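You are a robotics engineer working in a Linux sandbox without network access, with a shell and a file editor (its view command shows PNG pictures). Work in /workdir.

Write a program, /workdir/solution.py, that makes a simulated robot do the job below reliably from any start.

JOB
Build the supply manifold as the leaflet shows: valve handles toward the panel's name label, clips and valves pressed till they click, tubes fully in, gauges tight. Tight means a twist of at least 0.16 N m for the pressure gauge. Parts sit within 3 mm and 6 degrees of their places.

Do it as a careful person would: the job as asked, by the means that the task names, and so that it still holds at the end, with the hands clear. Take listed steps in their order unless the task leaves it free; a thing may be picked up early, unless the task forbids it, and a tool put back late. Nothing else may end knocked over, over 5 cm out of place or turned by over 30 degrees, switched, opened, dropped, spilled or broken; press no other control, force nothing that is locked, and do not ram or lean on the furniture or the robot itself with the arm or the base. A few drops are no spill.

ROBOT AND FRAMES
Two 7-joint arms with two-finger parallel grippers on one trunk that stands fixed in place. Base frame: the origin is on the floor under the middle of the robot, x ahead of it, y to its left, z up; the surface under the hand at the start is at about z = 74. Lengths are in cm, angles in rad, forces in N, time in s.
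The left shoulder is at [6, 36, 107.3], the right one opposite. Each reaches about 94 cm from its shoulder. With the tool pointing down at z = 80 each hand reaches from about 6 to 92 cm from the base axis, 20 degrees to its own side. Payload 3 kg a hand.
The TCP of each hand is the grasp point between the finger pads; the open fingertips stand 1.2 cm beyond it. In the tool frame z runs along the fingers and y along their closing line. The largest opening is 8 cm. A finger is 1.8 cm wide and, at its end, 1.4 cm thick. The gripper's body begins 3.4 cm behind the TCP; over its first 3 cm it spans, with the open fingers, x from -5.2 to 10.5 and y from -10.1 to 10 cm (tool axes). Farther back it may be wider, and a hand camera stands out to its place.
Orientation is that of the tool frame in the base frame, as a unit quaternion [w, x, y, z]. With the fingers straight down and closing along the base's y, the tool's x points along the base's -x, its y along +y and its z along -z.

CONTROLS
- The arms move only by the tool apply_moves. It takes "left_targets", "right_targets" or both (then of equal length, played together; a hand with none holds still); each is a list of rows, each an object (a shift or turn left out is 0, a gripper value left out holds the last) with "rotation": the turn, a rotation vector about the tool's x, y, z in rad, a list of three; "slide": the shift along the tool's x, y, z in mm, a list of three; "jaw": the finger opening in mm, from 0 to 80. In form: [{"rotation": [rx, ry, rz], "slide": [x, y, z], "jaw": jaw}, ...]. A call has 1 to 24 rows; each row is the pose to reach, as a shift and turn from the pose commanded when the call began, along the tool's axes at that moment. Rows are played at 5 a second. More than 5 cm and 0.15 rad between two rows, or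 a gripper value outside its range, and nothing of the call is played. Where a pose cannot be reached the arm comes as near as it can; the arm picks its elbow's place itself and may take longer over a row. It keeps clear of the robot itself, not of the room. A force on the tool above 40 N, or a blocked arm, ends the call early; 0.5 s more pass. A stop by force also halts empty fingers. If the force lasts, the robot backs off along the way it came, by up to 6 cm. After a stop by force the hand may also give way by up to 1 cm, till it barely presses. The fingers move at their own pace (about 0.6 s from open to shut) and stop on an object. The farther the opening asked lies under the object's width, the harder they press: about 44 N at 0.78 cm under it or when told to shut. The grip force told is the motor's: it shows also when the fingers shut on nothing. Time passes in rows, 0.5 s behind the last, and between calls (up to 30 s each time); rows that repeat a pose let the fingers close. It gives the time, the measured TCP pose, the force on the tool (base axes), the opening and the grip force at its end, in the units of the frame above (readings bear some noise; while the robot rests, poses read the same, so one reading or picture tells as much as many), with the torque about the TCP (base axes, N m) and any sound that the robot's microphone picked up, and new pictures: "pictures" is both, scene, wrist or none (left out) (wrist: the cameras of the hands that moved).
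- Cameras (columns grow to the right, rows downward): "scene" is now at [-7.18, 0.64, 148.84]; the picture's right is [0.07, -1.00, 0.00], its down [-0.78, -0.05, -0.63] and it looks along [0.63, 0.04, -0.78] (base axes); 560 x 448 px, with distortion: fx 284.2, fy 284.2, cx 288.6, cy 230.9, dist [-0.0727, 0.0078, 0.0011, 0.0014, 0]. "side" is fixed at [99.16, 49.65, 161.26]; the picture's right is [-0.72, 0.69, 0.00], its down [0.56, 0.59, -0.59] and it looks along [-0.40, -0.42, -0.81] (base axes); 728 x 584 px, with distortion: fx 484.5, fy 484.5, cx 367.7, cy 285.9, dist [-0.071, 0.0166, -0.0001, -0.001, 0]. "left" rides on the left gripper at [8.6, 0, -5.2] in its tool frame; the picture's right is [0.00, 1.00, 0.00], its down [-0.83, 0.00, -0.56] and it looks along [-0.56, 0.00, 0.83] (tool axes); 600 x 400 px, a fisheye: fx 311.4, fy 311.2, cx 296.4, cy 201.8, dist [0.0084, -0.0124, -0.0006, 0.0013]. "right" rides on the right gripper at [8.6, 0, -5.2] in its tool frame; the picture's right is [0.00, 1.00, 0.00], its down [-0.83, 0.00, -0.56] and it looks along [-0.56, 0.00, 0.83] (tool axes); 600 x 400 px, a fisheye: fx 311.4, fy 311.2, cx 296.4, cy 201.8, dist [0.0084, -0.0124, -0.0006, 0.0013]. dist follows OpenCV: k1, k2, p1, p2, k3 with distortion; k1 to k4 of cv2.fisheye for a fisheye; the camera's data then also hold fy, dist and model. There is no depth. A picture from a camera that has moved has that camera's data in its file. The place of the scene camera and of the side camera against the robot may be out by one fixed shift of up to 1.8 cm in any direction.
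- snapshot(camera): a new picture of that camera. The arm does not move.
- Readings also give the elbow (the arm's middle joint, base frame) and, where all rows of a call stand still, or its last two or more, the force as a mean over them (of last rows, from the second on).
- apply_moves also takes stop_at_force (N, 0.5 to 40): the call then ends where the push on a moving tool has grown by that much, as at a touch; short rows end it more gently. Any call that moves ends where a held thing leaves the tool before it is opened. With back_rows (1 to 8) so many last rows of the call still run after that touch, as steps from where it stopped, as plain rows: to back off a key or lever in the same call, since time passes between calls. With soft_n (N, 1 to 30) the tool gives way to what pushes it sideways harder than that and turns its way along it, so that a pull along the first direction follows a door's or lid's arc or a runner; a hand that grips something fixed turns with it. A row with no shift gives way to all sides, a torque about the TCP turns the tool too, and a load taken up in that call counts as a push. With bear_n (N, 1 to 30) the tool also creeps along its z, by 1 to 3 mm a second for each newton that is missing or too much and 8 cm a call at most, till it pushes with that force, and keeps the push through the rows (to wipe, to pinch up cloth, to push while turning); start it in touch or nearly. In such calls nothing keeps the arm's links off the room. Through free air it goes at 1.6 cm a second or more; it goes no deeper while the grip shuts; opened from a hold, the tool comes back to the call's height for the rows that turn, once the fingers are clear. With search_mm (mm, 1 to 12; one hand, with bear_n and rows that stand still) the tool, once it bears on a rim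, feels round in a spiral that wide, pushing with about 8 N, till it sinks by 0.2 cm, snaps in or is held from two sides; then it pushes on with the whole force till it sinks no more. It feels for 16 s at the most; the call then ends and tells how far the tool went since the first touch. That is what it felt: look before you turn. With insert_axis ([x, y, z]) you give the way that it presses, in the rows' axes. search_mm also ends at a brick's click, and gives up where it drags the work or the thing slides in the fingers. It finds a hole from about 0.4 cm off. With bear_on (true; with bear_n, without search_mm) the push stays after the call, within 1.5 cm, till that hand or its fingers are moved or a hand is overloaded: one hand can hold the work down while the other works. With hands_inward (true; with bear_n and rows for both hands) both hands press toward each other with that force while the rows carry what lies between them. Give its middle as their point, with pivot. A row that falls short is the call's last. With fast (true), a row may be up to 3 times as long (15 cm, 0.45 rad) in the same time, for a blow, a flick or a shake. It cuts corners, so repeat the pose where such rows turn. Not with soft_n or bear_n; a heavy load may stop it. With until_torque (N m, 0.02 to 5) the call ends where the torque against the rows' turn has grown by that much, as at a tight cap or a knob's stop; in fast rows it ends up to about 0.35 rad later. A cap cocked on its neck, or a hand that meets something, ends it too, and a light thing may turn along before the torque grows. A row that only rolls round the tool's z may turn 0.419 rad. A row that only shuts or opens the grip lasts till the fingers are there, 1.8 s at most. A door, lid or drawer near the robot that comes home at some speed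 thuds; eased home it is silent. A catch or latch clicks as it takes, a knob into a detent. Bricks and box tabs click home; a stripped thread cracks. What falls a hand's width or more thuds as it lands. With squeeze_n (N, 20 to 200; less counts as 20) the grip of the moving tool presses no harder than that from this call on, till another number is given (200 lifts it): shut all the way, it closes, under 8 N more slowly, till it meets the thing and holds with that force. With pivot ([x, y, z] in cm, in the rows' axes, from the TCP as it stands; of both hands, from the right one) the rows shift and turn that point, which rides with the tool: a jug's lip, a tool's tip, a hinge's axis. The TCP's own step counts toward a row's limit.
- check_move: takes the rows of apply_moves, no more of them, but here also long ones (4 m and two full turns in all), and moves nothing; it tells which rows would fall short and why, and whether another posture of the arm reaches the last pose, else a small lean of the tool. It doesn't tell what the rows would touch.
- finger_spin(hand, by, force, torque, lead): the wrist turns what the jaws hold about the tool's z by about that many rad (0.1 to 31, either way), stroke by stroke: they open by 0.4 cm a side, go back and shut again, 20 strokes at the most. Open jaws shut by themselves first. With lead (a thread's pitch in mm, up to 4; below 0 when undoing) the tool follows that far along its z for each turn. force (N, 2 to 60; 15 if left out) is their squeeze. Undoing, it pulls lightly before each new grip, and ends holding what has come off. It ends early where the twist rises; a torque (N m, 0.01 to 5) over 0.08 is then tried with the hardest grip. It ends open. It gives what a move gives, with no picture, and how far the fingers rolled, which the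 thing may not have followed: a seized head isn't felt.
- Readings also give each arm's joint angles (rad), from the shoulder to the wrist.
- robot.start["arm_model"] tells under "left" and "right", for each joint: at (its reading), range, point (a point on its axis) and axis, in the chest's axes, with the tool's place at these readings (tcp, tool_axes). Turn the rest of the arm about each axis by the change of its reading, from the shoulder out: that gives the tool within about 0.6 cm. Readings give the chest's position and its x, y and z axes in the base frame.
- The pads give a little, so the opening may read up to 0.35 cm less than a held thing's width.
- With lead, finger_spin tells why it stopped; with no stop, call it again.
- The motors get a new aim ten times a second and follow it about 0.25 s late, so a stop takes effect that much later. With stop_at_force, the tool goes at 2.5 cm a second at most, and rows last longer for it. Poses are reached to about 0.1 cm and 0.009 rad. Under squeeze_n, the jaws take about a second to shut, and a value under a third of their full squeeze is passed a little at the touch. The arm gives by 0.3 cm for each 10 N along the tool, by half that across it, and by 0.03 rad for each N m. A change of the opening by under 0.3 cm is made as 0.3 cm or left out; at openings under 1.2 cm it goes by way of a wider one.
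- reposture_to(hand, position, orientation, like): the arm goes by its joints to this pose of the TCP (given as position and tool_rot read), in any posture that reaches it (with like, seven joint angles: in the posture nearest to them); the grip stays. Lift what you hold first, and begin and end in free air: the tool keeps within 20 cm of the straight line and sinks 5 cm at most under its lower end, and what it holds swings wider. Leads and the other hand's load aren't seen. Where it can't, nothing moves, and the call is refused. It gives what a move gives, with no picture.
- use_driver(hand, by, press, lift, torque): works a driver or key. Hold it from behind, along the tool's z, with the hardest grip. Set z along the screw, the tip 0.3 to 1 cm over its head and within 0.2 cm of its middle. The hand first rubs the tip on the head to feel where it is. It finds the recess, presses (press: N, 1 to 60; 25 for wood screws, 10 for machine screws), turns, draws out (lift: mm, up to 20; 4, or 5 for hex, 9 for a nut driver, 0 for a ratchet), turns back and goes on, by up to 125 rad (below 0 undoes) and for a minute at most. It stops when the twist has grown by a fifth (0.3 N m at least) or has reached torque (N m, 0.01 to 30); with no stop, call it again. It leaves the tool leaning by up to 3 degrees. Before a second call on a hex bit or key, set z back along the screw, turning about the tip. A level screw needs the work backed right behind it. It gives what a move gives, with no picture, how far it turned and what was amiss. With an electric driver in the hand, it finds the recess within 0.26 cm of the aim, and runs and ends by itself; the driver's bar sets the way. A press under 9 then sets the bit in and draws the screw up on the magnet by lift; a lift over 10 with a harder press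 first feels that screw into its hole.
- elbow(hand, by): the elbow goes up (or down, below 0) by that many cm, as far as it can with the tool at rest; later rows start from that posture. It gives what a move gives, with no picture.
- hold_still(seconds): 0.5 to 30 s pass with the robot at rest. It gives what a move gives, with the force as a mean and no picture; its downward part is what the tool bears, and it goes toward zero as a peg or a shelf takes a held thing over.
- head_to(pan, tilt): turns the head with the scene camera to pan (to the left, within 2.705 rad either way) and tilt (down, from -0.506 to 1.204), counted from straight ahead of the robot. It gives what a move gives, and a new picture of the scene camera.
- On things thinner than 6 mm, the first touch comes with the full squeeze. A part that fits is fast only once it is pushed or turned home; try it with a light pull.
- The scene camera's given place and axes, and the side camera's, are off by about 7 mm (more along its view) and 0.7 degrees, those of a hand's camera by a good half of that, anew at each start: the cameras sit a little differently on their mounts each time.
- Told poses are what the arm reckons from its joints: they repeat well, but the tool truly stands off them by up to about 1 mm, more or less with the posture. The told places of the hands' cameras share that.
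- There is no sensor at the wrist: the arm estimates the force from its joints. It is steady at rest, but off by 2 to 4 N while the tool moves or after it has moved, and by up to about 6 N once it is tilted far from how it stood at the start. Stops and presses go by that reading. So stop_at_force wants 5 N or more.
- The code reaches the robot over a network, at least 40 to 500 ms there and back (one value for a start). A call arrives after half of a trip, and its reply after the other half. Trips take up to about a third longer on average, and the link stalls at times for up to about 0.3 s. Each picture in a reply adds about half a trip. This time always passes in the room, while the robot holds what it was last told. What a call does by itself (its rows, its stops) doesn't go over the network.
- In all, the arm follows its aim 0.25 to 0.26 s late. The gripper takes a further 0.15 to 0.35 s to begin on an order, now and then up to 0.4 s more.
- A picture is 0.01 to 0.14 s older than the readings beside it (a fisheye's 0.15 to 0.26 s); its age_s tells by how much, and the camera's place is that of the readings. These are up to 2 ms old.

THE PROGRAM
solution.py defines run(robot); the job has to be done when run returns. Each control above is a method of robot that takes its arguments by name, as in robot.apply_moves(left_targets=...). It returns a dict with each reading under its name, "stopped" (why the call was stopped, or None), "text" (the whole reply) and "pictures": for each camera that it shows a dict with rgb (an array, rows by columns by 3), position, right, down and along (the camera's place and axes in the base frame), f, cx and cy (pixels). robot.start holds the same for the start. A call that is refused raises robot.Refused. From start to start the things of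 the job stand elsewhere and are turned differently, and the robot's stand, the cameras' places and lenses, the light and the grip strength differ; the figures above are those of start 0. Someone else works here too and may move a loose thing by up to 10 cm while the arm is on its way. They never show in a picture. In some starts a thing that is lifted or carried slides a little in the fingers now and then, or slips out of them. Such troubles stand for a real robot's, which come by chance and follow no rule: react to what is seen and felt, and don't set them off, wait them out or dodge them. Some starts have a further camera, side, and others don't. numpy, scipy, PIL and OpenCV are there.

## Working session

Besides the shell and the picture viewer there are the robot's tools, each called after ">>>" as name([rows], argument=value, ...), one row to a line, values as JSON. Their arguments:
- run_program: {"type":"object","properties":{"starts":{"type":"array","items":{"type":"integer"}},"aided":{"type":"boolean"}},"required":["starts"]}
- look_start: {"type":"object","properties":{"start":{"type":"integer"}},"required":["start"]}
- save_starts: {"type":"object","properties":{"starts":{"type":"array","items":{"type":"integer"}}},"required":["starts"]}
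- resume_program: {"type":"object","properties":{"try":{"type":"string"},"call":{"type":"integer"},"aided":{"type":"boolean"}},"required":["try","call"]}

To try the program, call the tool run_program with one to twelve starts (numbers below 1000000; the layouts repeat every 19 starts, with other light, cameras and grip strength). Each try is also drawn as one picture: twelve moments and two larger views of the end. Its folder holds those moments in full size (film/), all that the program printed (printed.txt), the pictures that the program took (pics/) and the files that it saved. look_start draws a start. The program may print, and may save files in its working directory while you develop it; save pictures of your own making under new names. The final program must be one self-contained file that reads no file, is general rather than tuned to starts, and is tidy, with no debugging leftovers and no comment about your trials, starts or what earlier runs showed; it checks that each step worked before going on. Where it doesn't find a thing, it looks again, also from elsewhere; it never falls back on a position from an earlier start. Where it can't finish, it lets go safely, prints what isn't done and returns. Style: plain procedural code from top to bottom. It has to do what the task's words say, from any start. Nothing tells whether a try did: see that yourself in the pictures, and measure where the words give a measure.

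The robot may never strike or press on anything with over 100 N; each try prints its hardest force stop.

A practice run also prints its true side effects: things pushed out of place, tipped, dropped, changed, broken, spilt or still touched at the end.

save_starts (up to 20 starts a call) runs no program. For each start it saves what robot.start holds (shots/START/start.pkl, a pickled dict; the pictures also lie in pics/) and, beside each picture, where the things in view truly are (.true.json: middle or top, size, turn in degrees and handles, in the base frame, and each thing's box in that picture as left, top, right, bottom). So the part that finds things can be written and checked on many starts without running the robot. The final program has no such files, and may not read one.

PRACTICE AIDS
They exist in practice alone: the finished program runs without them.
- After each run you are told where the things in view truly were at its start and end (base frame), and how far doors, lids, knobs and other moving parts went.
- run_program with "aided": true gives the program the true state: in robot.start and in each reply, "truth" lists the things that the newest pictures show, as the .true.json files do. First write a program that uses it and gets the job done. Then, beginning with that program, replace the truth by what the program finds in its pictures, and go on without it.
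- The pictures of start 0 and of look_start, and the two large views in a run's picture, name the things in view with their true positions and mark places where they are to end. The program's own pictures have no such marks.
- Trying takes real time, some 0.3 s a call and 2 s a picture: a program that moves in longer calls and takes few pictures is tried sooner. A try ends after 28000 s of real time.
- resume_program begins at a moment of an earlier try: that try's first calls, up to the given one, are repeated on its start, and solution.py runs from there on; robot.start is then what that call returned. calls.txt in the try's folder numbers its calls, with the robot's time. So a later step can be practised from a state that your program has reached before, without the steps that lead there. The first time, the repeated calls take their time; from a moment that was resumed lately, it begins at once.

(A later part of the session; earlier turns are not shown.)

```bash
cd /workdir && cat src/g_grasp.py
```

```text
# ---------------------------------------------------------------- choosing grasps

SLACK, SHALLOW, STAND_OFF = 0.45, 0.95, 10.0
WEIGHT = {"header": 6.0, "valve": 1.2, "gauge": 0.8, "tube": 0.1, "clip": 0.1}


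def pinches(kind):
    """Where a part may be pinched: poses in its frame whose y is the closing line. Symmetric twins are left out."""
    across, lengthwise = turn(X, math.pi / 2), turn(Z, math.pi / 2)
    if kind == "header":
        return np.concatenate([shift(x=np.array([-0.3, -1.5, 1.0, -3.0, 2.4, -4.5, 4.0, -5.7, 5.4])),
                               shift(x=np.array([-0.3, -5.7, 5.0])) @ across])
    if kind == "clip":
        along = shift(y=np.array([0, 1.2, 2.2]))
        return np.concatenate([shift(x=np.array([0, 0.45, 0.8])), along @ lengthwise, along @ across])
    if kind == "valve":
        return np.concatenate([combinations(shift(z=np.array([0, 0.9, 1.9, 2.5, 2.8])), ROUND[:12]), across[None]])
    if kind == "gauge":
        return np.array([shift(z=1.1), shift(z=-1.2), across, shift(1.5, 0, 1.2) @ across])
    return shift(z=np.array([0, 1.5, 2.7]))


@functools.lru_cache(None)
def grasps_for(kind):
    """Tool poses in a part's frame at which the pads hold it well, with their widths and costs."""
    depths = {"clip": (0.35, 0.8, 1.0), "header": (0.3, 0.8, 1.3)}.get(kind, (0.3, 0.7, SHALLOW))
    skin = surface(shape_of(kind, "red")["solids"], 0.15 if kind != "header" else 0.2)
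    found = []
    for pinch, depth in itertools.product(combinations(pinches(kind), turn(Y, np.arange(24) * math.pi / 12)), depths):
        tool = pinch @ shift(z=-depth)
        x, y, z = place(inverse(tool), skin).T
        between = (np.abs(x) < 0.9) & (z > -0.55) & (z < 1.2)
        low, high = y[between].min(), y[between].max()
        beyond = np.abs(y - (low + high) / 2) - (high - low) / 2
        in_the_way = (np.abs(x) < 1.1) & (z < 1.4) & (beyond > np.where(z > -0.8, 0.12, 0.3))
        if in_the_way.any() or ((z < -3.15) & (np.abs(x) < 2.5)).any() or ((z < -4.2) & (np.abs(y) < 2)).any():
            continue
        patches = [np.stack([x, z], 1)[between & (np.abs(y - side) < 0.06)] for side in (low, high)]
        first, second = (patch.mean(0) for patch in patches)
        spread = min(np.sqrt(patch.var(0).sum()) for patch in patches)
        skew = norm(first - second) / (high - low)
        if spread > 0.2 and skew < 0.2 and max(first[1], second[1]) < 0.97:
            tool = tool @ shift(y=(low + high) / 2)
            centre = place(tool, [((first[0] + second[0]) / 2, 0, (first[1] + second[1]) / 2)])[0]
            cost = 0.25 / spread + 6 * skew + 0.04 * WEIGHT[kind] * norm(centre) / spread
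            cost += 4 * (kind == "valve" and 3 < high - low < 5) + 4 * (kind == "gauge" and abs(tool[2, 1]) > 0.5)
            cost += 1.5 * (kind == "header") * max(abs(centre[0]) - 3, 0) + 4 * (depth == SHALLOW)
            found += [(way @ tool @ roll, high - low, way[:3, :3] @ centre, cost)
                      for way in either_way_up(kind) for roll in ROUND[::12]]
    poses, widths, centres, costs = map(np.array, zip(*found))
    return SimpleNamespace(poses=poses, widths=widths, centres=centres, costs=costs)


FINGER_POINTS = surface(finger_shape(0)[3:], 0.3)
FINGER_COSTS, PALM_COSTS = (np.inf, 2.5, 0.8, 0.2, 0.05, 0), (np.inf, 5, 1.3, 0.45, 0.15, 0)


def finger_room(maps, tools, openings):
    """The margin that both open fingers keep."""
    sides = [tools @ flip @ shift(y=openings / 2) for flip in ROUND[::12]]
    return np.minimum(*[room_around(maps, side, FINGER_POINTS, above=0) for side in sides])


def hand_costs(tools, widths, maps, steepest=0.9):
    """For each arm: the cost of having the open hand at each pose, and of the last stretch there along its z."""
    openings = np.minimum(widths + 2 * SLACK, 8)
    lean = np.arccos(np.clip(-tools[:, 2, 2], -1, 1))
    costs = 1.5 * lean ** 2 + 0.3 * lean + 3 * np.abs(tools[:, 2, 1])
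    alive = np.nonzero((lean < steepest) & (np.abs(tools[:, 2, 1]) < 0.55) & (widths > 0))[0]
    for back, share in ((0, 1.0), (2, 0.1), (4, 0.1)):
        there = tools[alive] @ shift(z=-back)
        fingers = np.interp(finger_room(maps, there, openings[alive]), (0, *MARGINS), FINGER_COSTS)
        alive, there, fingers = (part[np.isfinite(fingers)] for part in (alive, there, fingers))
        costs[alive] += share * (fingers + np.interp(room_around(maps, there, PALM_POINTS), (0, *MARGINS), PALM_COSTS))
        alive = alive[np.isfinite(costs[alive])]
    found = {arm: np.full(len(tools), np.inf) for arm in ARMS}
    for arm in ARMS if len(alive) else ():
        found[arm][alive] = costs[alive] + strain(arm, tools[alive], maps)
    return found


def access(thing, where, usable=True, without=()):
    """For each arm, symmetric twin and grasp: the cost of the hand's place, with the part at `where`."""
    grasps, twins = grasps_for(thing.kind), SYMMETRIES[thing.kind]
    found = hand_costs(combinations(where @ twins, grasps.poses), np.tile(grasps.widths * usable, len(twins)),
                       obstacles([thing, *without]))
    return {arm: costs.reshape(len(twins), -1) for arm, costs in found.items()}


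def strain(arm, tools, maps):
    """The cost of reaching poses, of backing off from them and of rising from them.

    It grows toward the joints' ends, with a straight wrist, with links near things, and across the other arm's side.
    """
    angles, room = posture(arm, tools)
    backed = track(arm, angles, tools @ shift(z=-4), 3, free=ELBOW_UP)[0]
    rising = follow(arm, angles, moved(tools[:, None], np.outer([4, 10], Z)))[0]
    room = np.min([room, joint_room(arm, backed) + 0.005, joint_room(arm, rising[:, 0]) + 0.03], 0)
    costs = 0.08 / np.maximum(room, 0.03) + 2.5 * (joint_room(arm, rising[:, 1]) < 0.05) + 5 * np.clip(0.4 - angles[:, 5], 0, 0.4)
    costs += np.maximum(0, -SIDE[arm] * tools[:, 1, 3]) / 40 + ill_luck(arm, tools) + 6 * (links_room(maps, arm, angles) < 0.5)
    apart = arms_apart(arm, angles, posture(OTHER[arm], rest_pose(OTHER[arm], ALOFT)[None])[0])
    return np.where((room > 0.06) & (links_room(maps, arm, angles, NARROW) > 0.5) & (apart > 7), costs, np.inf)


def mountable(kind):
    """Which grasps can press a part home, or turn it, without twisting it in the fingers."""
    grasps = grasps_for(kind)
    if kind == "header":
        return np.abs(grasps.poses[:, 2, 1]) < 0.1
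    centred = norm(grasps.centres[:, :2]) < (0.7 if kind == "valve" else 0.35)
    return centred & (grasps.poses[:, 2, 2] < -0.999) & (grasps.widths > 3) if kind == "gauge" else centred


def hand_balls(tools, widths):
    """Centres and radii of balls that lie within the hands."""
    fingers = np.array([(0, side * y, z) for side in (-1, 1) for y, z in ((0.75, 0.3), (1.4, -1.1), (1.7, -2.5))])
    body = np.array([(0, y, -5.6) for y in range(-8, 9, 2)] + [(0, y, -9) for y in (-7, -2.5, 2.5, 7)]
                    + [(-3.5, 0, -6.4), (9.3, 0, -6.4)])
    fingers = fingers + np.sign(fingers) * Y * widths[:, None, None] / 2
    centres = np.concatenate([place(tools, fingers), place(tools, body)], 1)
    return np.float32(centres), np.float32([0.4] * 6 + [2.3] * 9 + [3.0] * 4 + [1.8, 1.5])


def hands_apart(giver, giver_width, taker, taker_width):
    """How near two hands come while one takes over from the other; the poses are in the part's frame."""
    nearest = np.inf
    for still, still_width, moving, moving_width in ((giver, giver_width, taker, taker_width),
                                                     (taker, taker_width, giver, giver_width)):
        solids = placed(still, np.concatenate([finger_shape(still_width), PALM]))
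        fingers = place(ROUND[::12] @ shift(y=moving_width / 2 + SLACK), FINGER_POINTS[::5]).reshape(-1, 3)
        path = moving @ shift(z=-np.array([0, 1.5, 3.5]))
        nearest = min(nearest, distance_to(solids, place(path, PALM_POINTS[::4])).min(),
                      distance_to(solids, place(path, fingers)).min() + 1.0)
    return nearest


def meeting_pose(holds, maps):
    """A pose of the part, over the table, that both arms reach with their grasps; None if there is none."""
    first, second = (holds[arm][:3, 2] for arm in ARMS)
    between = frame((0, 0, 0), -(first + second) + 0.01 * holds["left"][:3, 0], second - first)
    chance = np.random.default_rng(0)
    count = 400
    turns = (turn(Z, math.pi / 2 + chance.uniform(-0.7, 0.7, count)) @ turn(Y, chance.uniform(-0.6, 0.6, count))
             @ turn(X, chance.uniform(-1, 1, count) * (1.2 if first @ second > -0.9 else math.pi)))
    spots = np.stack([state.front + chance.uniform(12, 28, count), chance.uniform(-14, 14, count),
                      TABLE + chance.uniform(18, 34, count)], 1)
    poses = moved(turns @ inverse(between), spots)
    costs, angles = 0.05 * (spots[:, 2] - TABLE), {}
    for arm in ARMS:
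        tools = poses @ holds[arm]
        angles[arm], room = posture(arm, tools)
        room = np.minimum(room, posture(arm, tools @ shift(z=-STAND_OFF))[1])
        clear = (room > 0.12) & (links_room(maps, arm, angles[arm]) > 1)
        for back in (0, STAND_OFF):
            clear[clear] = room_around(maps, tools[clear] @ shift(z=-back), PALM_POINTS[::3], above=1.5) >= 2
        costs = costs + np.where(clear, 0.3 / np.maximum(room, 0.1) + np.maximum(0, tools[:, 2, 2]), np.inf)
        costs += 5 * np.clip(0.4 - angles[arm][:, 5], 0, 0.4) + ill_luck(arm, tools) + ill_luck(arm, tools @ shift(z=-STAND_OFF))
    costs[arms_apart("left", angles["left"], angles["right"]) < 6] = np.inf
    return poses[costs.argmin()] if np.isfinite(costs.min()) else None


def best_few(costs, count):
    order = np.argsort(costs, kind="stable")[:count]
    return order[np.isfinite(costs[order])]


def plan_handover(kind, giver, offers, offer_widths, offer_costs, wishes, limit=np.inf):
    """The best way for the other arm to take a part over; `wishes` are the costs of its grasps after that."""
    grasps, twins, maps = grasps_for(kind), SYMMETRIES[kind], obstacles()
    offered, wished = best_few(offer_costs, 250), best_few(wishes, 240 // len(twins))
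    if not len(offered) or not len(wished) or offer_costs.min() + wishes.min() > limit:
        return None
    takes = combinations(twins, grasps.poses[wished])
    giving, radii = hand_balls(offers[offered], offer_widths[offered])
    taking = hand_balls(takes, np.tile(grasps.widths[wished], len(twins)) + SLACK)[0]
    rough = np.array([(cdist(balls, taking.reshape(-1, 3)) - radii[:, None]).min(0) for balls in giving])
    rough = (rough.reshape(len(offered), len(takes), -1) - radii).min(2)
    costs = offer_costs[offered, None] + np.tile(wishes[wished], len(twins)) + np.interp(rough, (1.2, 2.6), (1.5, 0))
    costs[(offers[offered, :3, 2] @ takes[:, :3, 2].T > 0.6) | (rough < 1.2)] = np.inf
    best = None
    for pair in best_few(costs.ravel(), 150):
        one, two = np.unravel_index(pair, costs.shape)
        if costs[one, two] > limit - 0.3:
            break
        offer, wish = offered[one], wished[two % len(wished)]
        room = hands_apart(offers[offer], offer_widths[offer], takes[two], grasps.widths[wish])
        cost = costs[one, two] + (np.interp(room, (1.25, 1.6, 2.2), (1.5, 0.4, 0)) if room > 1.25 else np.inf)
        meeting = meeting_pose({giver: offers[offer], OTHER[giver]: takes[two]}, maps) if cost < limit else None
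        if meeting is not None:
            limit = cost
            best = SimpleNamespace(cost=cost, offer=offer, grasp=takes[two], width=grasps.widths[wish],
                                   index=wish, meeting=meeting, room=room)
    return best


def wishes_for(thing, goal, mounting):
    """For each arm and grasp, the cost of bringing a part to its goal."""
    found = access(thing, goal, mountable(thing.kind) if mounting else True)
    return {arm: (2 if mounting else 1) * costs.min(0) + grasps_for(thing.kind).costs for arm, costs in found.items()}


def plan_pick(kind, picks, wishes):
    """The arm and the grasp with which to pick a part up, with a handover only where that is needed."""
    grasps, plans = grasps_for(kind), []
    for arm, costs in picks.items():
        twin, index = np.unravel_index((costs + wishes[arm]).argmin(), costs.shape)
        plans.append((costs[twin, index] + wishes[arm][index], arm, twin, index, None))
    for arm, costs in picks.items():
        limit = min(plan[0] for plan in plans) - HANDOVER_COST
        way = plan_handover(kind, arm, grasps.poses, grasps.widths, costs.min(0) + grasps.costs, wishes[OTHER[arm]], limit)
        if way:
            plans.append((way.cost + HANDOVER_COST, arm, costs[:, way.offer].argmin(), way.offer, way))
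    cost, arm, twin, index, way = min(plans, key=lambda plan: plan[0])
    return SimpleNamespace(cost=cost, arm=arm, grasp=SYMMETRIES[kind][twin] @ grasps.poses[index],
                           width=grasps.widths[index], way=way)


HANDOVER_COST, DETOUR_COST = 3.5, 3.0


def parking_poses(thing, turns):
    """Poses at which a part, turned one of these ways, could be set down on level ground; the roomiest first."""
    heights = height_map([thing])
    highest, lowest = cv2.dilate(heights, disc(6)), cv2.erode(heights, disc(6))
    spots = np.stack(np.meshgrid(state.front + np.arange(6, 50, 1.5), np.arange(state.right + 8, state.left - 8, 1.5)), -1)
    spots = np.pad(spots.reshape(-1, 2), ((0, 0), (0, 1)))
    tall, low = (ndimage.distance_transform_edt(heights < TABLE + level)[cells_of(spots)] * CELL for level in (4.5, 1.5))
    reach = norm(spots[:, None, :2] - [model.points[0, :2] for model in state.model.values()])
    costs = (0.5 * np.maximum(13 - tall, 0) + 0.5 * np.maximum(7 - low, 0) + 0.2 * np.maximum(reach.min(1) - 66, 0)
             + 0.015 * reach.max(1) + 0.3 * np.maximum(state.front + 11 - spots[:, 0], 0))
    poses = []
    for turned in combinations(ROUND[::3], turns):
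        points = place(turned, thing.points)
        cells = cells_of(spots[:, None] + points[::1 + len(points) // 60])
        level = (highest[cells].max(1) - lowest[cells].min(1) < 0.05) & (heights[cells_of(spots)] < TABLE + 1)
        level &= spots[:, 0] + points[:, 0].min() > state.front + 3
        poses.append((moved(turned, spots + Z * (heights[cells_of(spots)] - points[:, 2].min())[:, None])[level], costs[level]))
    poses, costs = map(np.concatenate, zip(*poses))
    order = np.argsort(costs + np.random.default_rng(0).uniform(0, 0.05, len(costs)))
    return poses[order], costs[order]


def lying_turn(thing, where):
    """How a part that is turned like `where` comes to lie on level ground; a valve rolls onto its handle."""
    turned = levelled(thing, where)
    if thing.kind == "valve" and abs(turned[2, 2]) < 0.5:
        rolls = turned @ turn(Z, np.arange(0, 1.8, 0.02)[:, None] * [1, -1]).reshape(-1, 4, 4)
        return rolls[np.abs(rolls[:, 2, 1] - 0.36).argsort(kind="stable")[:4].min()]
    return turned


def plan_parking(thing, picks, wishes=None, away_from=None):
    """A pick and a free place for a part, from which it can go on as wished."""
    upright = [np.eye(4)] if wishes else []
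    poses, costs = parking_poses(thing, [lying_turn(thing, thing.pose)] + upright)
    if wishes:
        for arm in ARMS:
            costs = costs + 0.2 * np.maximum(norm(poses[:, :2, 3] - state.model[arm].points[0, :2]) - 76, 0)
    if away_from is not None:
        costs = costs + np.maximum(17 - norm(poses[:, :2, 3] - away_from[:2]), 0)
    best = SimpleNamespace(cost=np.inf)
    for _ in range(14 if any(np.isfinite(cost).any() for cost in picks.values()) and len(poses) else 0):
        spot, crowding = poses[costs.argmin()], costs.min()
        near = norm(poses[:, :2, 3] - spot[:2, 3]) < 9
        costs = costs + near * (0.3 + 1.2 * (np.abs(poses[:, 2, :3] - spot[2, :3]).max(1) < 0.1) + 9 * (gap(poses, spot)[1] < 0.3))
        onward = plan_pick(thing.kind, access(thing, spot), wishes).cost if wishes else 0.3 * crowding
        if onward < best.cost:
            plan = plan_pick(thing.kind, picks, wishes_for(thing, spot, False))
            plan.cost, plan.thing, plan.goal, plan.mounting = plan.cost + onward + DETOUR_COST, thing, spot, False
            best = min(best, plan, key=lambda plan: plan.cost)
        if best.cost < 14 - 6 * (not wishes):
            break
    return best


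def plan_clearing(thing, wishes):
    """A plan to set aside a loose part that stands in the hand's way to this one."""
    near = [other for other in neighbours(thing, 6) if other.kind in PARTS and not other.mounted]
    near = sorted(near, key=lambda other: norm(other.pose[:2, 3] - thing.pose[:2, 3]) - other.pose[2, 3])[:5]
    best = SimpleNamespace(cost=np.inf)
    for count in (1, 2, 3):
        gains = [(min((costs + grasps_for(thing.kind).costs + np.minimum(wishes[arm], 5)).min() for arm, costs
                      in access(thing, thing.pose, without=group).items()), group)
                 for group in itertools.combinations(near, count) if best.cost > 4 + 6 * count]
        for onward, group in sorted(gains, key=lambda gain: gain[0])[:2]:
            for blocker in group if onward + 5 * count < best.cost else ():
                plan = plan_parking(blocker, access(blocker, blocker.pose), away_from=thing.pose[:3, 3])
                plan.cost += onward + 5 * (count - 1)
                best = min(best, plan, key=lambda plan: plan.cost)
    return best


def plan_step(candidates, seat):
    """The next pick toward getting one of the candidates onto the seat: straight there, or to a free place first."""
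    wishes = wishes_for(candidates[0], seat, True)
    if not any(np.isfinite(costs).any() for costs in wishes.values()):
        return SimpleNamespace(cost=np.inf)
    picks, plans = [access(thing, thing.pose) for thing in candidates], []
    for thing, own in zip(candidates, picks):
        plan = plan_pick(thing.kind, own, wishes)
        plan.thing, plan.goal, plan.mounting = thing, seat, True
        plans.append(plan)
    for thing, own in zip(candidates, picks):
        if min(plan.cost for plan in plans) > (9 if plans[-1].cost > 14 or len(plans) == len(picks) else 14):
            plans.append(plan_parking(thing, own, wishes))
    for thing in candidates:
        if min(plan.cost for plan in plans) > (14 if len(plans) > 2 * len(picks) else 10):
            plans.append(plan_clearing(thing, wishes))
    return min(plans, key=lambda plan: plan.cost)
```

```bash
cd /workdir && cat src/h_look.py
```

```text
# ---------------------------------------------------------------- looking

CAMERA = frame((8.6, 0, -5.2), (-0.563, 0, 0.8265), Y)
STOCK = {"header": {"red": 1, "blue": 1}, "tube": {"red": 3, "blue": 3}, "gauge": {None: 2},
         "valve": {"red": 3, "blue": 3}, "clip": {None: 4}}
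UNSEEN = TABLE + 8.6


def look(arm):
    """A new view from a hand's camera."""
    hands = np.concatenate([hand_solids(tool_pose(which), opening(which), which == arm) for which in ARMS])
    loads = [(hold.thing, placed(hold.thing.pose, hold.thing.solids, 0.2)) for hold in state.holds.values()]
    for _, solids in loads:
        solids["colour"] = COLOURS.index("other")
    view = new_view(arm, state.robot.snapshot(camera=arm)["pictures"][arm], hands, loads)
    return read_colours(view) if arm in state.gain else view


def view_pose(target, distance, bearing, slant):
    """The tool pose at which its camera looks at the target, `slant` off the vertical."""
    turned = turn(Z, bearing) @ turn(Y, 0.598 - slant) @ DOWN
    camera = turned @ CAMERA
    return moved(turned, np.asarray(target) - camera[..., :3, 2] * distance - camera[..., :3, 3])


def views_from(arm, poses):
    """Views, one by one, from those of the tool poses that the hand gets to."""
    for where in poses:
        if room_around(obstacles(), where[None], carried_points(arm))[0] >= 0.3 and posture(arm, where[None])[1][0] > 0.05:
            try:
                travel(arm, where, detours=OTHER[arm] not in state.holds)
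            except Setback:
                continue
            yield look(arm)


def free_arms(target):
    """The arms that hold nothing, the nearer first."""
    return sorted(set(ARMS) - set(state.holds), key=lambda arm: norm(state.model[arm].points[0] - target))


def look_round(target, distance=24):
    """Views of a place from several sides."""
    views = []
    for arm in free_arms(target):
        if len(views) < 4:
            bearings = SIDE[arm] * np.array([1.0, 0.0, -1.0, -2.0, -3.0])
            views += views_from(arm, [*view_pose(target, distance, bearings, 0.55), view_pose(target, distance + 4, 0, 0.1)])
    return views


def tour():
    """Views of the whole table: from high up, round the middle, round each side, and from straight above."""
    stations = [(26, 30, 42, 0, 0.35), (30, 4, 42, -0.4, 0.45)]
    stations += [(21, 3, 30, bearing, 0.5) for bearing in (0.9, -0.2, -1.5, -2.8)]
    stations += [(22, 34, 32, bearing, 0.55) for bearing in (-3, -2, -1, 0, 1)]
    stations += [(36, 30, 29, 0, 0.3), (22, 44, 29, 0, 0.15), (8, 34, 29, 0, 0.15), (16, 20, 29, 0, 0.15)]
    views = []
    for arm, side in SIDE.items():
        views += views_from(arm, [view_pose((state.front + x, state.middle + side * y, TABLE + 2), distance, side * bearing, slant)
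                                  for x, y, distance, bearing, slant in stations])
        retire(arm)
    return views


def lay_ground(level, doubt):
    """Starts the ground afresh at a level, with the walls and the stand behind the leaflet."""
    xs, ys = (CORNER[:, None, None] + CELL * np.indices(CELLS)).astype(np.float32)
    state.ground = np.where((ys > state.left - 1) | (xs > state.back - 1), WALL, level).astype(np.float32)
    for leaflet in (thing for thing in state.things if thing.kind == "leaflet"):
        x, y, _ = leaflet.pose[:3, 3]
        across = (xs - x) * leaflet.pose[0, 1] + (ys - y) * leaflet.pose[1, 1]
        behind = (xs - x) * leaflet.pose[1, 1] - (ys - y) * leaflet.pose[0, 1] + doubt
        slope = np.minimum(TABLE + 1 + behind / math.tan(LEAN), TABLE + 27 + doubt)
        state.ground = np.maximum(state.ground, np.float32(slope * (np.abs(across) < 21 + doubt) * (behind > 0)))


def look_ahead():
    """Finds the table and the leaflet with the head's camera."""
    for pan, tilt in ((0, 0.9), (0.1, 0.8), (-0.1, 1.0)):
        picture = command("head_to", pan=pan, tilt=tilt)["pictures"]["scene"]
        state.gain["scene"] = white_balance([picture["rgb"]])
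        view = read_colours(new_view("scene", picture))
        if find_table(view):
            state.things = find_leaflet(view)
            if state.things:
                return
    raise Setback("the table with the leaflet is not in sight")


def survey():
    """Finds everything on the table, and how the hands' cameras sit on their mounts."""
    look_ahead()
    leaflet = state.things[0]
    lay_ground(UNSEEN, 2.0)
    views = tour()
    for arm in ARMS:
        state.gain[arm] = white_balance([view.rgb for view in views if view.camera == arm])
    views = [read_colours(view) for view in views]
    find(evidence(views), views, "panel", {None: 1})
    if state.things[-1].kind != "panel":
        raise Setback("the panel is not in sight")
    state.panel = state.things[-1]
    refine(views, [state.panel], (), (10, 8, 6, 4, 3), [flat_prior(state.panel)], calibrate=True)
    refine(best_views(views, leaflet, 10), [leaflet], [state.panel], (16, 12, 8, 5, 3))
    volume = evidence(views)
    lay_ground(TABLE, 0.4)
    mark_cloth(volume)
    for kind, wanted in {"board": {None: 2}, **STOCK}.items():
        find(volume, views, kind, wanted)
    mark_pegs()
    for _ in range(2):
        refine(views, state.things[1:], [leaflet], (3, 2), [belief(thing, 0.5) for thing in state.things[1:]], calibrate=True)
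    if lacking():
        search()


def belief(thing, give):
    """The prior of a known thing."""
    if thing.mounted:
        home = state.panel.pose @ thing.home
        return prior(thing, home, home, [0.12, 0.1, 0.03, 0.008, 0.04 / thing.size, 0.12 / thing.size])
    return resting_prior(thing, give) if thing.kind in PARTS else flat_prior(thing, give)


def loose_parts():
    return [thing for thing in standing() if thing.kind in PARTS and not thing.mounted]


def forget(things):
    """Drops things from what is known; till they are found again, the hands keep high near their places."""
    state.things = [thing for thing in state.things if not among(thing, things)]
    state.lost += things


def lacking():
    """How many parts of each kind and colour have no known place."""
    counts = {kind: {colour: count - sum((thing.kind, thing.colour) == (kind, colour) for thing in state.things)
                     for colour, count in wanted.items()} for kind, wanted in STOCK.items()}
    return {kind: {colour: count for colour, count in wanted.items() if count > 0}
            for kind, wanted in counts.items() if max(wanted.values()) > 0}


def take_stock(views, hints):
    """Checks the known things against new views, and searches these for the parts that are lacking."""
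    if not fit_panel(views, 1.0):
        find_panel(views)
    forget(astray(views, loose_parts(), loose_parts()))
    volume = evidence(views) if lacking() else None
    for kind, wanted in lacking().items():
        known = len(state.things)
        find(volume, views, kind, wanted, [hint.pose for hint in hints if hint.kind == kind])
        astray(views, state.things[known:], state.things[known:])


def search(hints=()):
    """Looks for the lost things: round their last places first, then all over the table."""
    hints, spots = [*state.lost, *hints], [thing.pose[:2, 3] for thing in state.lost]
    ground, raised = state.ground, np.maximum(state.ground, UNSEEN)
    try:
        while spots:
            spot = np.clip(spots[0], (state.front + 5, state.right + 5), (state.front + 50, state.left - 10))
            spots = [other for other in spots[1:] if norm(other - spot) > 12]
            state.ground = raised
            views = look_round(np.append(spot, TABLE + 2), 30)
            state.ground = ground
            take_stock(views, hints)
        if lacking():
            state.ground = raised
            views = tour()
            state.ground = ground
            take_stock(views, hints)
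    finally:
        state.ground, state.lost = ground, []


def astray(views, things, updated=()):
    """Those of the things that the views show not to be in their places; the `updated` keep their fitted poses."""
    things, gone = [thing for thing in things if best_views(views, thing, 1)], []
    if not things:
        return []
    before = [thing.pose for thing in things]
    others = [thing for thing in standing() if not among(thing, things)]
    found = refine(views, things, others, (8, 6, 4, 3), [belief(thing, 0.2) for thing in things])
    for index, thing in enumerate(things):
        thing.support, thing.border = support(found, index)
        if not among(thing, updated):
            thing.pose = before[index]
        if thing.border > 25 and thing.support < (LIKELY if among(thing, updated) else 0.25):
            gone.append(thing)
        elif thing.border > 8 and thing.support < 0.25 and bareness(views, thing) > 0.35:
            gone.append(thing)
    return gone


def check_surroundings(views, target):
    """Checks that the loose parts still are where they were, and fits the target's pose anew."""
    gone = astray(views, [thing for thing in loose_parts() if gap(thing.pose, target.pose)[0] < 28], [target])
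    if gone:
        forget(gone)
        raise Setback(f"a {gone[0].kind} is no longer where it was")


def handle_offset(views, valve):
    """How far along its axis a valve's handle sits from the middle of its body."""
    found, ends = refine(views, [valve], neighbours(valve), (4, 3, 3), [belief(valve, 0.2)]), np.zeros((2, 2, 2))
    for edges in found:
        along, handle = edges.normals @ valve.pose[:3, 2], edges.owners == len(valve.solids) - 1
        trust = edges.clear * edges.worth * (np.abs(along) > 0.8) / (1 + (edges.offsets / 2.5) ** 4)
        np.add.at(ends, (1 * handle, 1 * (along > 0)), np.stack([trust * edges.offsets * edges.pixel, trust], 1))
    (body_low, body_high), (handle_low, handle_high) = ends[..., 0] / (ends[..., 1] + 0.2)
    return (handle_high - handle_low - body_high + body_low) / 2


def tell_ends(valve):
    """Looks straight across a lying valve to tell its ends apart: the handle sits a little nearer the lower one."""
    across = np.cross(Z, valve.pose[:3, 2])
    bearing = math.atan2(across[1], across[0]) + math.pi * (across @ valve.pose[:3, 1] < 0)
    stations = [(0, 0.45), (0, 0.15), (math.pi, 0.0), (1.57, 0.0), (-1.57, 0.0), (0.8, 0.0), (-0.8, 0.0)]
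    poses = [view_pose(valve.pose[:3, 3], distance, bearing + swing, slant)
             for distance in (19, 23, 28) for swing, slant in stations]
    views, offset = [], 0
    for view in itertools.chain(*(views_from(arm, poses) for arm in free_arms(valve.pose[:3, 3]))):
        views.append(view)
        check_surroundings(views, valve)
        offset = handle_offset(views, valve)
        if len(views) > 4 or len(views) > 1 and abs(offset) > 0.025:
            break
    if offset > 0:
        valve.pose = valve.pose @ FLIP
    valve.top_known = True


def carry_panel(before):
    """Lets the mounted parts follow the panel from its former pose."""
    for thing in state.things:
        if thing.mounted:
            thing.pose = state.panel.pose @ inverse(before) @ thing.pose


def fit_panel(views, give):
    """Fits the panel to the views; tells whether they bear it out."""
    panel = state.panel
    for reaches in ((10, 7, 5), (4, 3, 3)):
        before = panel.pose
        panel.support, panel.border = support(refine(views, [panel], neighbours(panel), reaches, [flat_prior(panel, give)]))
        carry_panel(before)
    return panel.support > 0.35 or panel.border < 40


def find_panel(views):
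    """Finds the panel again, after someone has moved it."""
    panel, tried = state.panel, []
    for where, _ in itertools.islice(flat_guesses(evidence(views), "panel"), 12):
        if norm(where[:3, 3] - panel.pose[:3, 3]) < 25 or tried:
            before, panel.pose = panel.pose, where
            carry_panel(before)
            fit_panel(views, 3.0)
            fit_panel(views, 3.0)
            tried.append((panel.support * (panel.border > 40), panel.pose))
    share, where = max(tried, key=lambda entry: entry[0], default=(0, panel.pose))
    before, panel.pose = panel.pose, where
    carry_panel(before)
    if share < LIKELY:
        raise Setback("the panel is not in sight")


PADS = np.array([(x, 0, z) for x in (-0.7, 0, 0.7) for z in (-0.3, 0.3, 0.9)])


def pinched(hold, tool):
    """Whether both pads would touch the held part as it is placed now."""
    solids = placed(hold.thing.pose, hold.thing.solids)
    return all(distance_to(solids, place(tool, PADS + side * hold.width / 2 * Y)).min() < 0.25 for side in (-1, 1))


def fit_held(arm, views):
    """Measures how a part sits in the fingers; a slide is believed only where it fits the views clearly better.

    One camera always has the same sight of the part, so its small corrections are not added up.
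    """
    hold, tool = state.holds[arm], tool_pose(arm)
    thing, expected = hold.thing, tool @ hold.correction @ inverse(hold.grasp)
    slides = combinations(shift(x=np.array([0, 0.6, -0.6])), shift(z=np.array([0, 0.6, -0.6])),
                          turn(Y, np.array([0, 0.3, -0.3])))
    slides = sorted(slides, key=lambda slide: norm(move_vector(slide) * [1, 1, 1, 2, 2, 2]))
    trials = [(np.eye(4), [0.12, 0.04, 0.06, 0.02, 0.025 + 0.005 * WEIGHT[thing.kind], 0.02], (12, 9, 7, 5, 4, 4), 0.0)]
    trials += [(slide, [0.3, 0.05, 0.3, 0.04, 0.15, 0.04], (16, 12, 9, 7, 5, 4, 4), 0.12) for slide in slides]
    tried = [(0.25, thing.pose)]
    for slide, spreads, reaches, handicap in trials:
        thing.pose = tool @ slide @ inverse(tool) @ expected
        found = refine(views, [thing], neighbours(thing, 25), reaches, [prior(thing, thing.pose, tool, spreads)])
        tried.append(((support(found)[0] - handicap) * pinched(hold, tool), thing.pose))
        if not handicap and gainsaid(found) < 0.11:
            # Nothing speaks of a slide, even if the part's borders do not show against what is behind it.
            tried.append((0.45, tried[0][1]))
            break
        if tried[-1][0] > SURE:
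            break
    thing.support, thing.pose = max(tried, key=lambda entry: entry[0])
    distance, angle = gap(expected, thing.pose)
    slid = distance + 3 * angle > 0.55
    hold.grasp = inverse(thing.pose) @ tool
    hold.correction = np.eye(4) if slid or len(views) > 1 else inverse(tool) @ expected @ hold.grasp
    hold.doubtful = len(views) == 1 and (hold.doubtful or slid or thing.support < 0.45)


def side_views(arm):
    """Views of what one hand holds, from the other hand's camera."""
    other, target = OTHER[arm], state.holds[arm].thing.pose[:3, 3]
    bearings = SIDE[other] * np.array([-1.4, -0.7, -2.1, 0.0])
    poses = np.concatenate([view_pose(target, distance, bearings, 0.95) for distance in (27, 33)])
    apart = distance_to(carried_solids(arm, tool_pose(arm)), place(poses, PALM_POINTS[::4])).min(1)
    views = list(itertools.islice(views_from(other, poses[apart > 5]), 2))
    retire(other)
    return views
```

```bash
cd /workdir && cat src/i_work.py
```

```text
# ---------------------------------------------------------------- picking up, handing over, setting down

def holder():
    return next(iter(state.holds), None)


def slack_opening(width):
    return min(width + 2 * SLACK, 8.0)


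def shut_on(arm, thing, width):
    """Closes the fingers on a part, and checks by their opening that they have it."""
    set_jaws(arm, 0)
    set_jaws(arm, 0)
    if not width - 0.45 < opening(arm) < width + 0.3:
        raise failure(arm, tool_pose(arm), f"the {arm} fingers did not close on the {thing.kind} as they should")


def take_hold(arm, thing, grasp, width):
    state.holds = {arm: SimpleNamespace(thing=thing, grasp=grasp, width=width, correction=np.eye(4), doubtful=False, tries=0)}
    thing.pose = tool_pose(arm) @ inverse(grasp)


def withdraw(arm, width, distance=5.0):
    """Opens the fingers and draws them straight back."""
    cramped = arm in state.holds and finger_room(obstacles(), tool_pose(arm)[None], np.array([width + 2 * SLACK]))[0] == 0
    state.holds.pop(arm, None)
    set_jaws(arm, width + SLACK if cramped else slack_opening(width))
    for reach in (distance, distance / 2):
        if follow(arm, joints(arm), (tool_pose(arm) @ shift(z=-np.linspace(0, reach, 5)))[None])[1][0] > 0:
            return glide(arm, tool_pose(arm) @ shift(z=-reach), 1.0)


def pick(plan):
    arm, thing, jaw = plan.arm, plan.thing, slack_opening(plan.width)
    above = thing.pose @ plan.grasp @ shift(z=-4)
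    for lookout in (moved(above, 10 * Z), moved(above, 6 * Z)):
        if posture(arm, lookout[None])[1][0] > 0.05:
            travel(arm, lookout, jaw)
            check_surroundings([look(arm)], thing)
            break
    travel(arm, thing.pose @ plan.grasp @ shift(z=-4), jaw)
    check_surroundings([look(arm)], thing)
    try:
        glide(arm, thing.pose @ plan.grasp @ shift(z=-np.array([3.0, 0.0])), 0.5, stop_at_force=9)
        shut_on(arm, thing, plan.width)
        take_hold(arm, thing, plan.grasp, plan.width)
        glide(arm, moved(tool_pose(arm), 4 * Z), 0.6, stop_at_force=14 + 2 * WEIGHT[thing.kind])
    except Setback:
        forget([thing])
        withdraw(arm, plan.width)
        raise
    fit_held(arm, [look(arm)])


def hand_over(giver, way):
    taker, hold = OTHER[giver], state.holds[giver]
    thing = hold.thing
    travel(giver, way.meeting @ hold.grasp)
    travel(taker, thing.pose @ way.grasp @ shift(z=-STAND_OFF), slack_opening(way.width))
    glide(taker, thing.pose @ way.grasp @ shift(z=-5), 1.0)
    try:
        fit_held(giver, [look(giver), look(taker)])
        if hands_apart(hold.grasp, hold.width, way.grasp, way.width) < 1.1:
            raise Setback(f"the {thing.kind} has shifted in the fingers")
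        glide(taker, thing.pose @ way.grasp @ shift(z=-np.array([3.5, 0.0])), 0.5, stop_at_force=9)
        shut_on(taker, thing, way.width)
    except Setback:
        withdraw(taker, way.width, STAND_OFF)
        raise
    take_hold(taker, thing, way.grasp, way.width)
    withdraw(giver, hold.width, STAND_OFF)
    fit_held(taker, [look(taker)])
    retire(giver)


def best_twin(arm, goal):
    """The cost of bringing the held part to the goal as it is gripped, and the goal's twin for which that holds."""
    hold = state.holds[arm]
    goals = moved(goal, 0.12 * Z) @ SYMMETRIES[hold.thing.kind]
    costs = hand_costs(goals @ hold.grasp, np.full(len(goals), hold.width - SLACK), obstacles(), steepest=1.0)[arm]
    return costs.min(), SYMMETRIES[hold.thing.kind][costs.argmin()]


def bring_within_grasp(goal, mounting, change_hands):
    """Hands the held part over if its grasp does not suit the goal, and has the goal's nearest twin stand for it."""
    for _ in range(2):
        arm = holder()
        hold = state.holds[arm]
        cost, twin = best_twin(arm, goal)
        if np.isfinite(cost) and not change_hands:
            hold.thing.pose, hold.grasp = hold.thing.pose @ inverse(twin), twin @ hold.grasp
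            return arm
        way = plan_handover(hold.thing.kind, arm, hold.grasp[None], np.array([hold.width]), np.zeros(1),
                            wishes_for(hold.thing, goal, mounting)[OTHER[arm]])
        if way is None and not np.isfinite(cost):
            break
        if way:
            hand_over(arm, way)
        change_hands = False
    raise Setback(f"the {hold.thing.kind} is not gripped in a way that suits its place")


def set_down(arm, goal):
    hold = state.holds[arm]
    travel(arm, moved(goal @ hold.grasp, 4 * Z))
    fit_held(arm, [look(arm)])
    glide(arm, moved(goal @ hold.grasp, 1.0 * Z), 0.8)
    play(arm, paced(np.array([tool_pose(arm), *[moved(goal @ hold.grasp, -0.05 * Z)] * 2]), 0.25), stop_at_force=7)
    withdraw(arm, hold.width, 4.0)
    forget(astray([look(arm)], [hold.thing], [hold.thing]))


def get_rid_of_load():
    """Sets the held part down at any free place, in any way that its grasp allows."""
    arm = holder()
    hold = state.holds[arm]
    rests = [lying_turn(hold.thing, hold.thing.pose), lying_turn(hold.thing, DOWN @ inverse(hold.grasp)), np.eye(4)]
    poses, crowding = (part[:6000:3] for part in parking_poses(hold.thing, rests))
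    for lift in (0, 0.3, 1.0, 2.5):
        goals = moved(poses, lift * Z)
        costs = crowding + hand_costs(goals @ hold.grasp, np.full(len(goals), hold.width), obstacles(), steepest=1.1)[arm]
        if np.isfinite(costs).any():
            return set_down(arm, goals[costs.argmin()])
    raise Setback(f"there is no place to set the {hold.thing.kind} down")


def let_go():
    """Lowers the held part till it touches whatever is under it, and releases it there."""
    arm = holder()
    with contextlib.suppress(Setback):
        glide(arm, moved(tool_pose(arm), (TABLE - tool_pose(arm)[2, 3]) * Z), 0.3, stop_at_force=7)
    withdraw(arm, state.holds[arm].width)


# ---------------------------------------------------------------- mounting

# How high over its seat a part first meets it, and how high it may be stopped once it has found the way in.
ENTRY = {"header": 3.9, "clip": 1.0, "gauge": 1.05, "valve": 1.8, "tube": 1.9}
ENTERED = {"header": 0.45, "clip": 0.55, "gauge": 0.8, "valve": 0.9, "tube": 0.9}
CLICKING = ("clip", "valve")
FULL_PUSH, TUBE_PUSH, GIVE = 32.0, 24.0, np.array([0.015, 0.015, 0.045])

# Shifts across the tool at which a tube is tried; more lie along its x, which the hand's camera sees as depth.
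SPOTS = [(0, 0), (-0.14, 0), (0.13, 0), (-0.07, 0.12), (-0.07, -0.12), (-0.28, 0), (0.07, 0.12), (0.07, -0.12),
         (-0.21, 0.12), (-0.21, -0.12), (0.27, 0), (-0.42, 0), (-0.1, 0)]


def leaflet_steps():
    """The leaflet's steps in their order: each part, what it goes on, and its place on that and on the panel."""
    def step(kind, colour, on, *position):
        offset = shift(*position)
        return SimpleNamespace(kind=kind, colour=colour, on=on, offset=offset, home=on.home @ offset, part=None)
    panel = SimpleNamespace(part=state.panel, home=np.eye(4))
    headers = [step("header", colour, panel, 0, row, 4.28) for colour, row in ROW.items()]
    steps = headers + [step("clip", None, panel, end * SADDLE, row, 6.33) for row in ROW.values() for end in (-1, 1)]
    steps += [step("gauge", None, header, NIPPLE, 0, 3.92) for header in headers]
    for header in headers:
        valves = [step("valve", header.colour, header, along, 0, 5.0) for along in STUBS[::-1]]
        steps += valves + [step("tube", header.colour, valve, 0, 0, 4.7) for valve in valves]
    return steps


def seat_of(step):
    """Where a step's part belongs: upright, and square to the panel."""
    return pose((step.on.part.pose @ step.offset)[:3, 3], state.panel.pose[:3, :3])


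def height_over_seat(thing, step):
    return thing.pose[2, 3] - seat_of(step)[2, 3]


def fit_seat(step, views):
    if not fit_panel(views, 0.3):
        state.lost.append(state.panel)
        raise Setback("the panel is no longer where it was")
    if step.on.part.mounted:
        astray(views, [step.on.part], [step.on.part])


def line_up(arm, step):
    """Brings the held part right over its seat, by sight of both."""
    hold = state.holds[arm]
    travel(arm, moved(seat_of(step) @ hold.grasp, (ENTRY[step.kind] + max(3, 0.6 * hold.thing.size)) * Z))
    for attempt in range(5):
        views = [look(arm)]
        fit_seat(step, views)
        fit_held(arm, views)
        if attempt < 3 and hold.doubtful or attempt == 0 and hold.tries > 1:
            views += side_views(arm)
            fit_seat(step, views)
            fit_held(arm, views)
        aim = moved(seat_of(step), (ENTRY[step.kind] + 0.5) * Z)
        distance, angle = gap(hold.thing.pose, aim)
        if distance < 0.08 and angle * hold.thing.size < 0.1:
            break
        glide(arm, aim @ hold.grasp, 0.5, stop_at_force=9)


def nudge(arm, offset):
    """Shifts the pose that the hand is told to hold, along the base's axes; tells whether that was stopped."""
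    return bool(play(arm, [moved(tool_pose(arm), offset)] * 2)["stopped"])


def press(arm, free, lowest, full=FULL_PUSH):
    """Pushes down step by step, with the sideways load kept off, till it clicks, bears in full or gets too low.

    `free` is the hand's force reading in the air.
    """
    clicks, borne = state.clicks, 0
    for _ in range(12):
        push = force(arm) - free
        borne += push[2] > full - 3
        if state.clicks > clicks or borne > 1 or tool_pose(arm)[2, 3] < lowest:
            break
        borne += 2 * nudge(arm, (push - min(push[2] + 8, full) * Z) * GIVE)


def ease_off(arm, free):
    """Takes the push off the hand."""
    pressed = tool_pose(arm)[2, 3]
    for _ in range(4):
        if norm(force(arm) - free) > 4.5 and tool_pose(arm)[2, 3] < pressed + 0.08:
            nudge(arm, (force(arm) - free) * GIVE * 0.8)


def feel_way_in(arm, step):
    """Lowers the held part onto its seat, and feels round for the way in if it catches.

    A tube is first lifted and tried at spots round about, since rubbing it on a valve would turn that.
    """
    above, thing = tool_pose(arm), state.holds[arm].thing
    drop, level = (height_over_seat(thing, step) + 0.1) * Z, frame((0, 0, 0), -Z, above[:3, 0])[:3, :2]
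    for spot in SPOTS if step.kind == "tube" else SPOTS[:1]:
        start = moved(above, level @ spot)
        if any(spot):
            play(arm, [moved(tool_pose(arm), (above[2, 3] - tool_pose(arm)[2, 3]) * Z)] * 2 + [start] * 2)
        play(arm, paced(np.array([start, moved(start, -drop)]), 0.3), stop_at_force=8)
        if height_over_seat(thing, step) < ENTERED[step.kind]:
            return
    play(arm, [tool_pose(arm)] * 15, bear_n=10, search_mm=4, insert_axis=(-tool_pose(arm)[2, :3]).tolist())


def push_in(arm, step):
    """Brings the held part onto its seat and presses it home."""
    hold, free, clicks = state.holds[arm], force(arm), state.clicks
    thing = hold.thing
    seated = moved(tool_pose(arm), -height_over_seat(thing, step) * Z)
    feel_way_in(arm, step)
    if step.kind in REVERSIBLE and height_over_seat(thing, step) < ENTERED[step.kind] and state.clicks == clicks:
        press(arm, free, seated[2, 3] - 0.5, FULL_PUSH if step.kind in CLICKING else TUBE_PUSH)
    lowest = tool_pose(arm)[2, 3]
    ease_off(arm, free)
    slid = shift(z=max(-0.1 - height_over_seat(thing, step), 0))
    thing.pose, hold.grasp = thing.pose @ slid, inverse(slid) @ hold.grasp
    fit_held(arm, [look(arm)])
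    if state.clicks == clicks and height_over_seat(thing, step) + lowest - tool_pose(arm)[2, 3] > ENTERED[step.kind] + 0.05:
        raise failure(arm, tool_pose(arm), f"the {step.kind} did not go in")


def tighten(arm):
    """Lets go of the gauge, takes the hand onto its axis and spins it tight; tells whether it got tight."""
    hold = state.holds.pop(arm)
    socket = place(hold.thing.pose, [-1.9 * Z])[0]
    set_jaws(arm, hold.width + 1.4)
    glide(arm, frame(socket + 3.3 * Z, -Z, tool_pose(arm)[:3, 0]), 0.3, stop_at_force=9)
    for _ in range(8):
        if command("finger_spin", hand=arm, by=31, force=15, torque=0.3, lead=1.5)["stopped"]:
            break
    return bool(state.reply["stopped"]) and opening(arm) > hold.width


def sits_on_seat(thing, step, views):
    """Fits a part that was let go at its seat; tells whether it is there."""
    fit_panel(views, 0.3)
    loosely = prior(thing, thing.pose, thing.pose, [0.1, 0.1, 0.3, 0.02, 0.02, 0.05])
    thing.support, thing.border = support(refine(views, [thing], neighbours(thing), (14, 10, 7, 5, 4, 3), [loosely]))
    distance, angle = gap(seat_of(step) @ SYMMETRIES[thing.kind], thing.pose)
    return thing.support > 0.3 and distance.min() < 0.35 and (angle.min() < 0.09 or thing.kind in ("tube", "gauge"))


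def mount(arm, step):
    hold, clicks = state.holds[arm], state.clicks
    thing = hold.thing
    if step.kind == "gauge":
        retire(OTHER[arm])
    try:
        line_up(arm, step)
        push_in(arm, step)
    except Setback:
        if state.clicks == clicks:
            glide(arm, moved(tool_pose(arm), 3 * Z), 0.6)
            raise
    tight = step.kind == "gauge" and tighten(arm)
    withdraw(arm, hold.width)
    if step.kind == "gauge":
        thing.pose = seat_of(step)
    seated = sits_on_seat(thing, step, [look(arm)])
    if state.clicks == clicks and not seated:
        seated = sits_on_seat(thing, step, look_round(thing.pose[:3, 3]))
    entered = thing.support > LIKELY and gap(seat_of(step), thing.pose)[0] < ENTERED[step.kind]
    if state.clicks > clicks or seated and (tight or step.kind in ("header", "tube")):
        thing.pose, thing.home, thing.mounted, step.part = seat_of(step), step.home, True, thing
    elif entered and step.kind in CLICKING:
        thing.pose, thing.top_known = thing.pose @ FLIP, True
        raise Setback(f"the {step.kind} does not click, so it has to be turned over")
    else:
        if thing.support < SURE:
            forget([thing])
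        raise Setback(f"the {step.kind} does not sit as it should")


# ---------------------------------------------------------------- the job

def recover(step):
    """After a setback: notes a part that has left the fingers, and finds what is lost."""
    for arm, hold in list(state.holds.items()):
        set_jaws(arm, 0)
        if opening(arm) < hold.width - 0.6:
            state.holds.pop(arm)
            forget([hold.thing])
    if state.lost:
        search([new_thing(step.kind, step.colour, seat_of(step))])


def in_the_way(step):
    """The loose parts that lie on the panel at or near a step's seat, the nearest first."""
    seat = place(seat_of(step), shape_of(step.kind, step.colour)["points"])[:, :2]
    found = [(cdist(seat, place(thing.pose, thing.points)[:, :2]).min(), thing) for thing in loose_parts()
             if thing.pose[2, 3] > TABLE + PANEL + 0.4 and height_map(loose_parts())[cells_of(thing.pose[:3, 3])] > TABLE + 1.5]
    return [thing for distance, thing in sorted(found, key=lambda entry: entry[0]) if distance < 3]


def next_pick(step):
    """The plan for the next pick: what lies in the way comes first."""
    candidates = [thing for thing in loose_parts() if (thing.kind, thing.colour) == (step.kind, step.colour)]
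    for valve in candidates:
        if valve.kind == "valve" and not valve.top_known and abs(valve.pose[2, 2]) < 0.6:
            tell_ends(valve)
    for thing in in_the_way(step):
        if among(thing, candidates):
            plan = plan_step([thing], seat_of(step))
        else:
            plan = plan_parking(thing, access(thing, thing.pose))
        if np.isfinite(plan.cost):
            return plan
    plan = plan_step(candidates, seat_of(step)) if candidates else None
    if plan is None or not np.isfinite(plan.cost):
        forget(candidates)
        search([new_thing(step.kind, step.colour, seat_of(step))])
        raise Setback(f"found no {step.kind} that can be taken")
    return plan


def advance(step):
    """One pick toward a step: its part is mounted, or a part is set down where it helps."""
    if state.holds:
        hold, goal, mounting, change_hands = state.holds[holder()], seat_of(step), True, False
        if (hold.thing.kind, hold.thing.colour) != (step.kind, step.colour) or hold.tries > 1 or not state.mounting:
            return get_rid_of_load()
    else:
        plan = next_pick(step)
        state.mounting = plan.mounting
        pick(plan)
        goal, mounting, change_hands = plan.goal, plan.mounting, bool(plan.way)
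    state.holds[holder()].tries += 1
    arm = bring_within_grasp(goal, mounting, change_hands)
    if mounting:
        mount(arm, step)
    else:
        set_down(arm, goal)


def accomplish(step):
    for _ in range(14):
        try:
            recover(step)
            advance(step)
        except Setback as setback:
            print("Setback:", setback)
        if step.part:
            return True
    return False


def inspect():
    """Looks the work over; a step whose part is not in its place counts as undone."""
    done = [step for step in state.steps if step.part]
    views = look_round(state.panel.pose[:3, 3] + 7 * Z, 32)
    fit_panel(views, 0.3)
    gone = astray(views, [step.part for step in done])
    for step in done:
        if among(step.part, gone) and not sits_on_seat(step.part, step, look_round(step.part.pose[:3, 3])):
            step.part.mounted = False
            forget([step.part])
            step.part = None


def begin(robot):
    state.robot, state.reply, state.clicks = robot, robot.start, 0
    state.model = {arm: read_arm_model(arm) for arm in ARMS}
    state.mount = {camera: np.eye(4) for camera in (*ARMS, "scene")}
    state.gain, state.holds, state.things, state.lost, state.pegs, state.failed, state.steps = {}, {}, [], [], [], [], []
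    state.ground, state.left, state.back = np.full(CELLS, UNSEEN, np.float32), np.inf, np.inf
    state.ground[cells_of(np.array([64.0, 0]))[0]:] = 103


def prepare():
    """Clears the head's view and surveys the table, more than once if need be."""
    for _ in range(3):
        try:
            for arm in ARMS:
                glide(arm, moved(tool_pose(arm), Z * max(0, 108 - tool_pose(arm)[2, 3])), 4.0, 8)
            for arm in ARMS:
                retire(arm)
            survey()
            state.steps = leaflet_steps()
            return
        except Setback as setback:
            print("Setback:", setback)


def work():
    """Takes the leaflet's steps in their order, and once more those that the inspection finds undone."""
    for _ in range(2):
        if not state.steps or all(step.part for step in state.steps):
            return
        if not all(step.part or accomplish(step) for step in state.steps):
            return
        try:
            inspect()
        except Setback as setback:
            print("Setback:", setback)


def finish():
    """Sets down what is still held, takes the hands clear and tells what is not done."""
    for release in (get_rid_of_load, get_rid_of_load, get_rid_of_load, let_go):
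        try:
            if state.holds:
                release()
        except Setback as setback:
            print("Setback:", setback)
    for arm in ARMS:
        retire(arm)
    undone = [" ".join(filter(None, (step.colour, step.kind))) for step in state.steps if not step.part]
    if not state.steps:
        print("Nothing is done: the panel and the leaflet were not found.")
    else:
        print("Not mounted: " + ", ".join(undone) if undone else "The manifold is built.")


def run(robot):
    begin(robot)
    prepare()
    work()
    finish()
```

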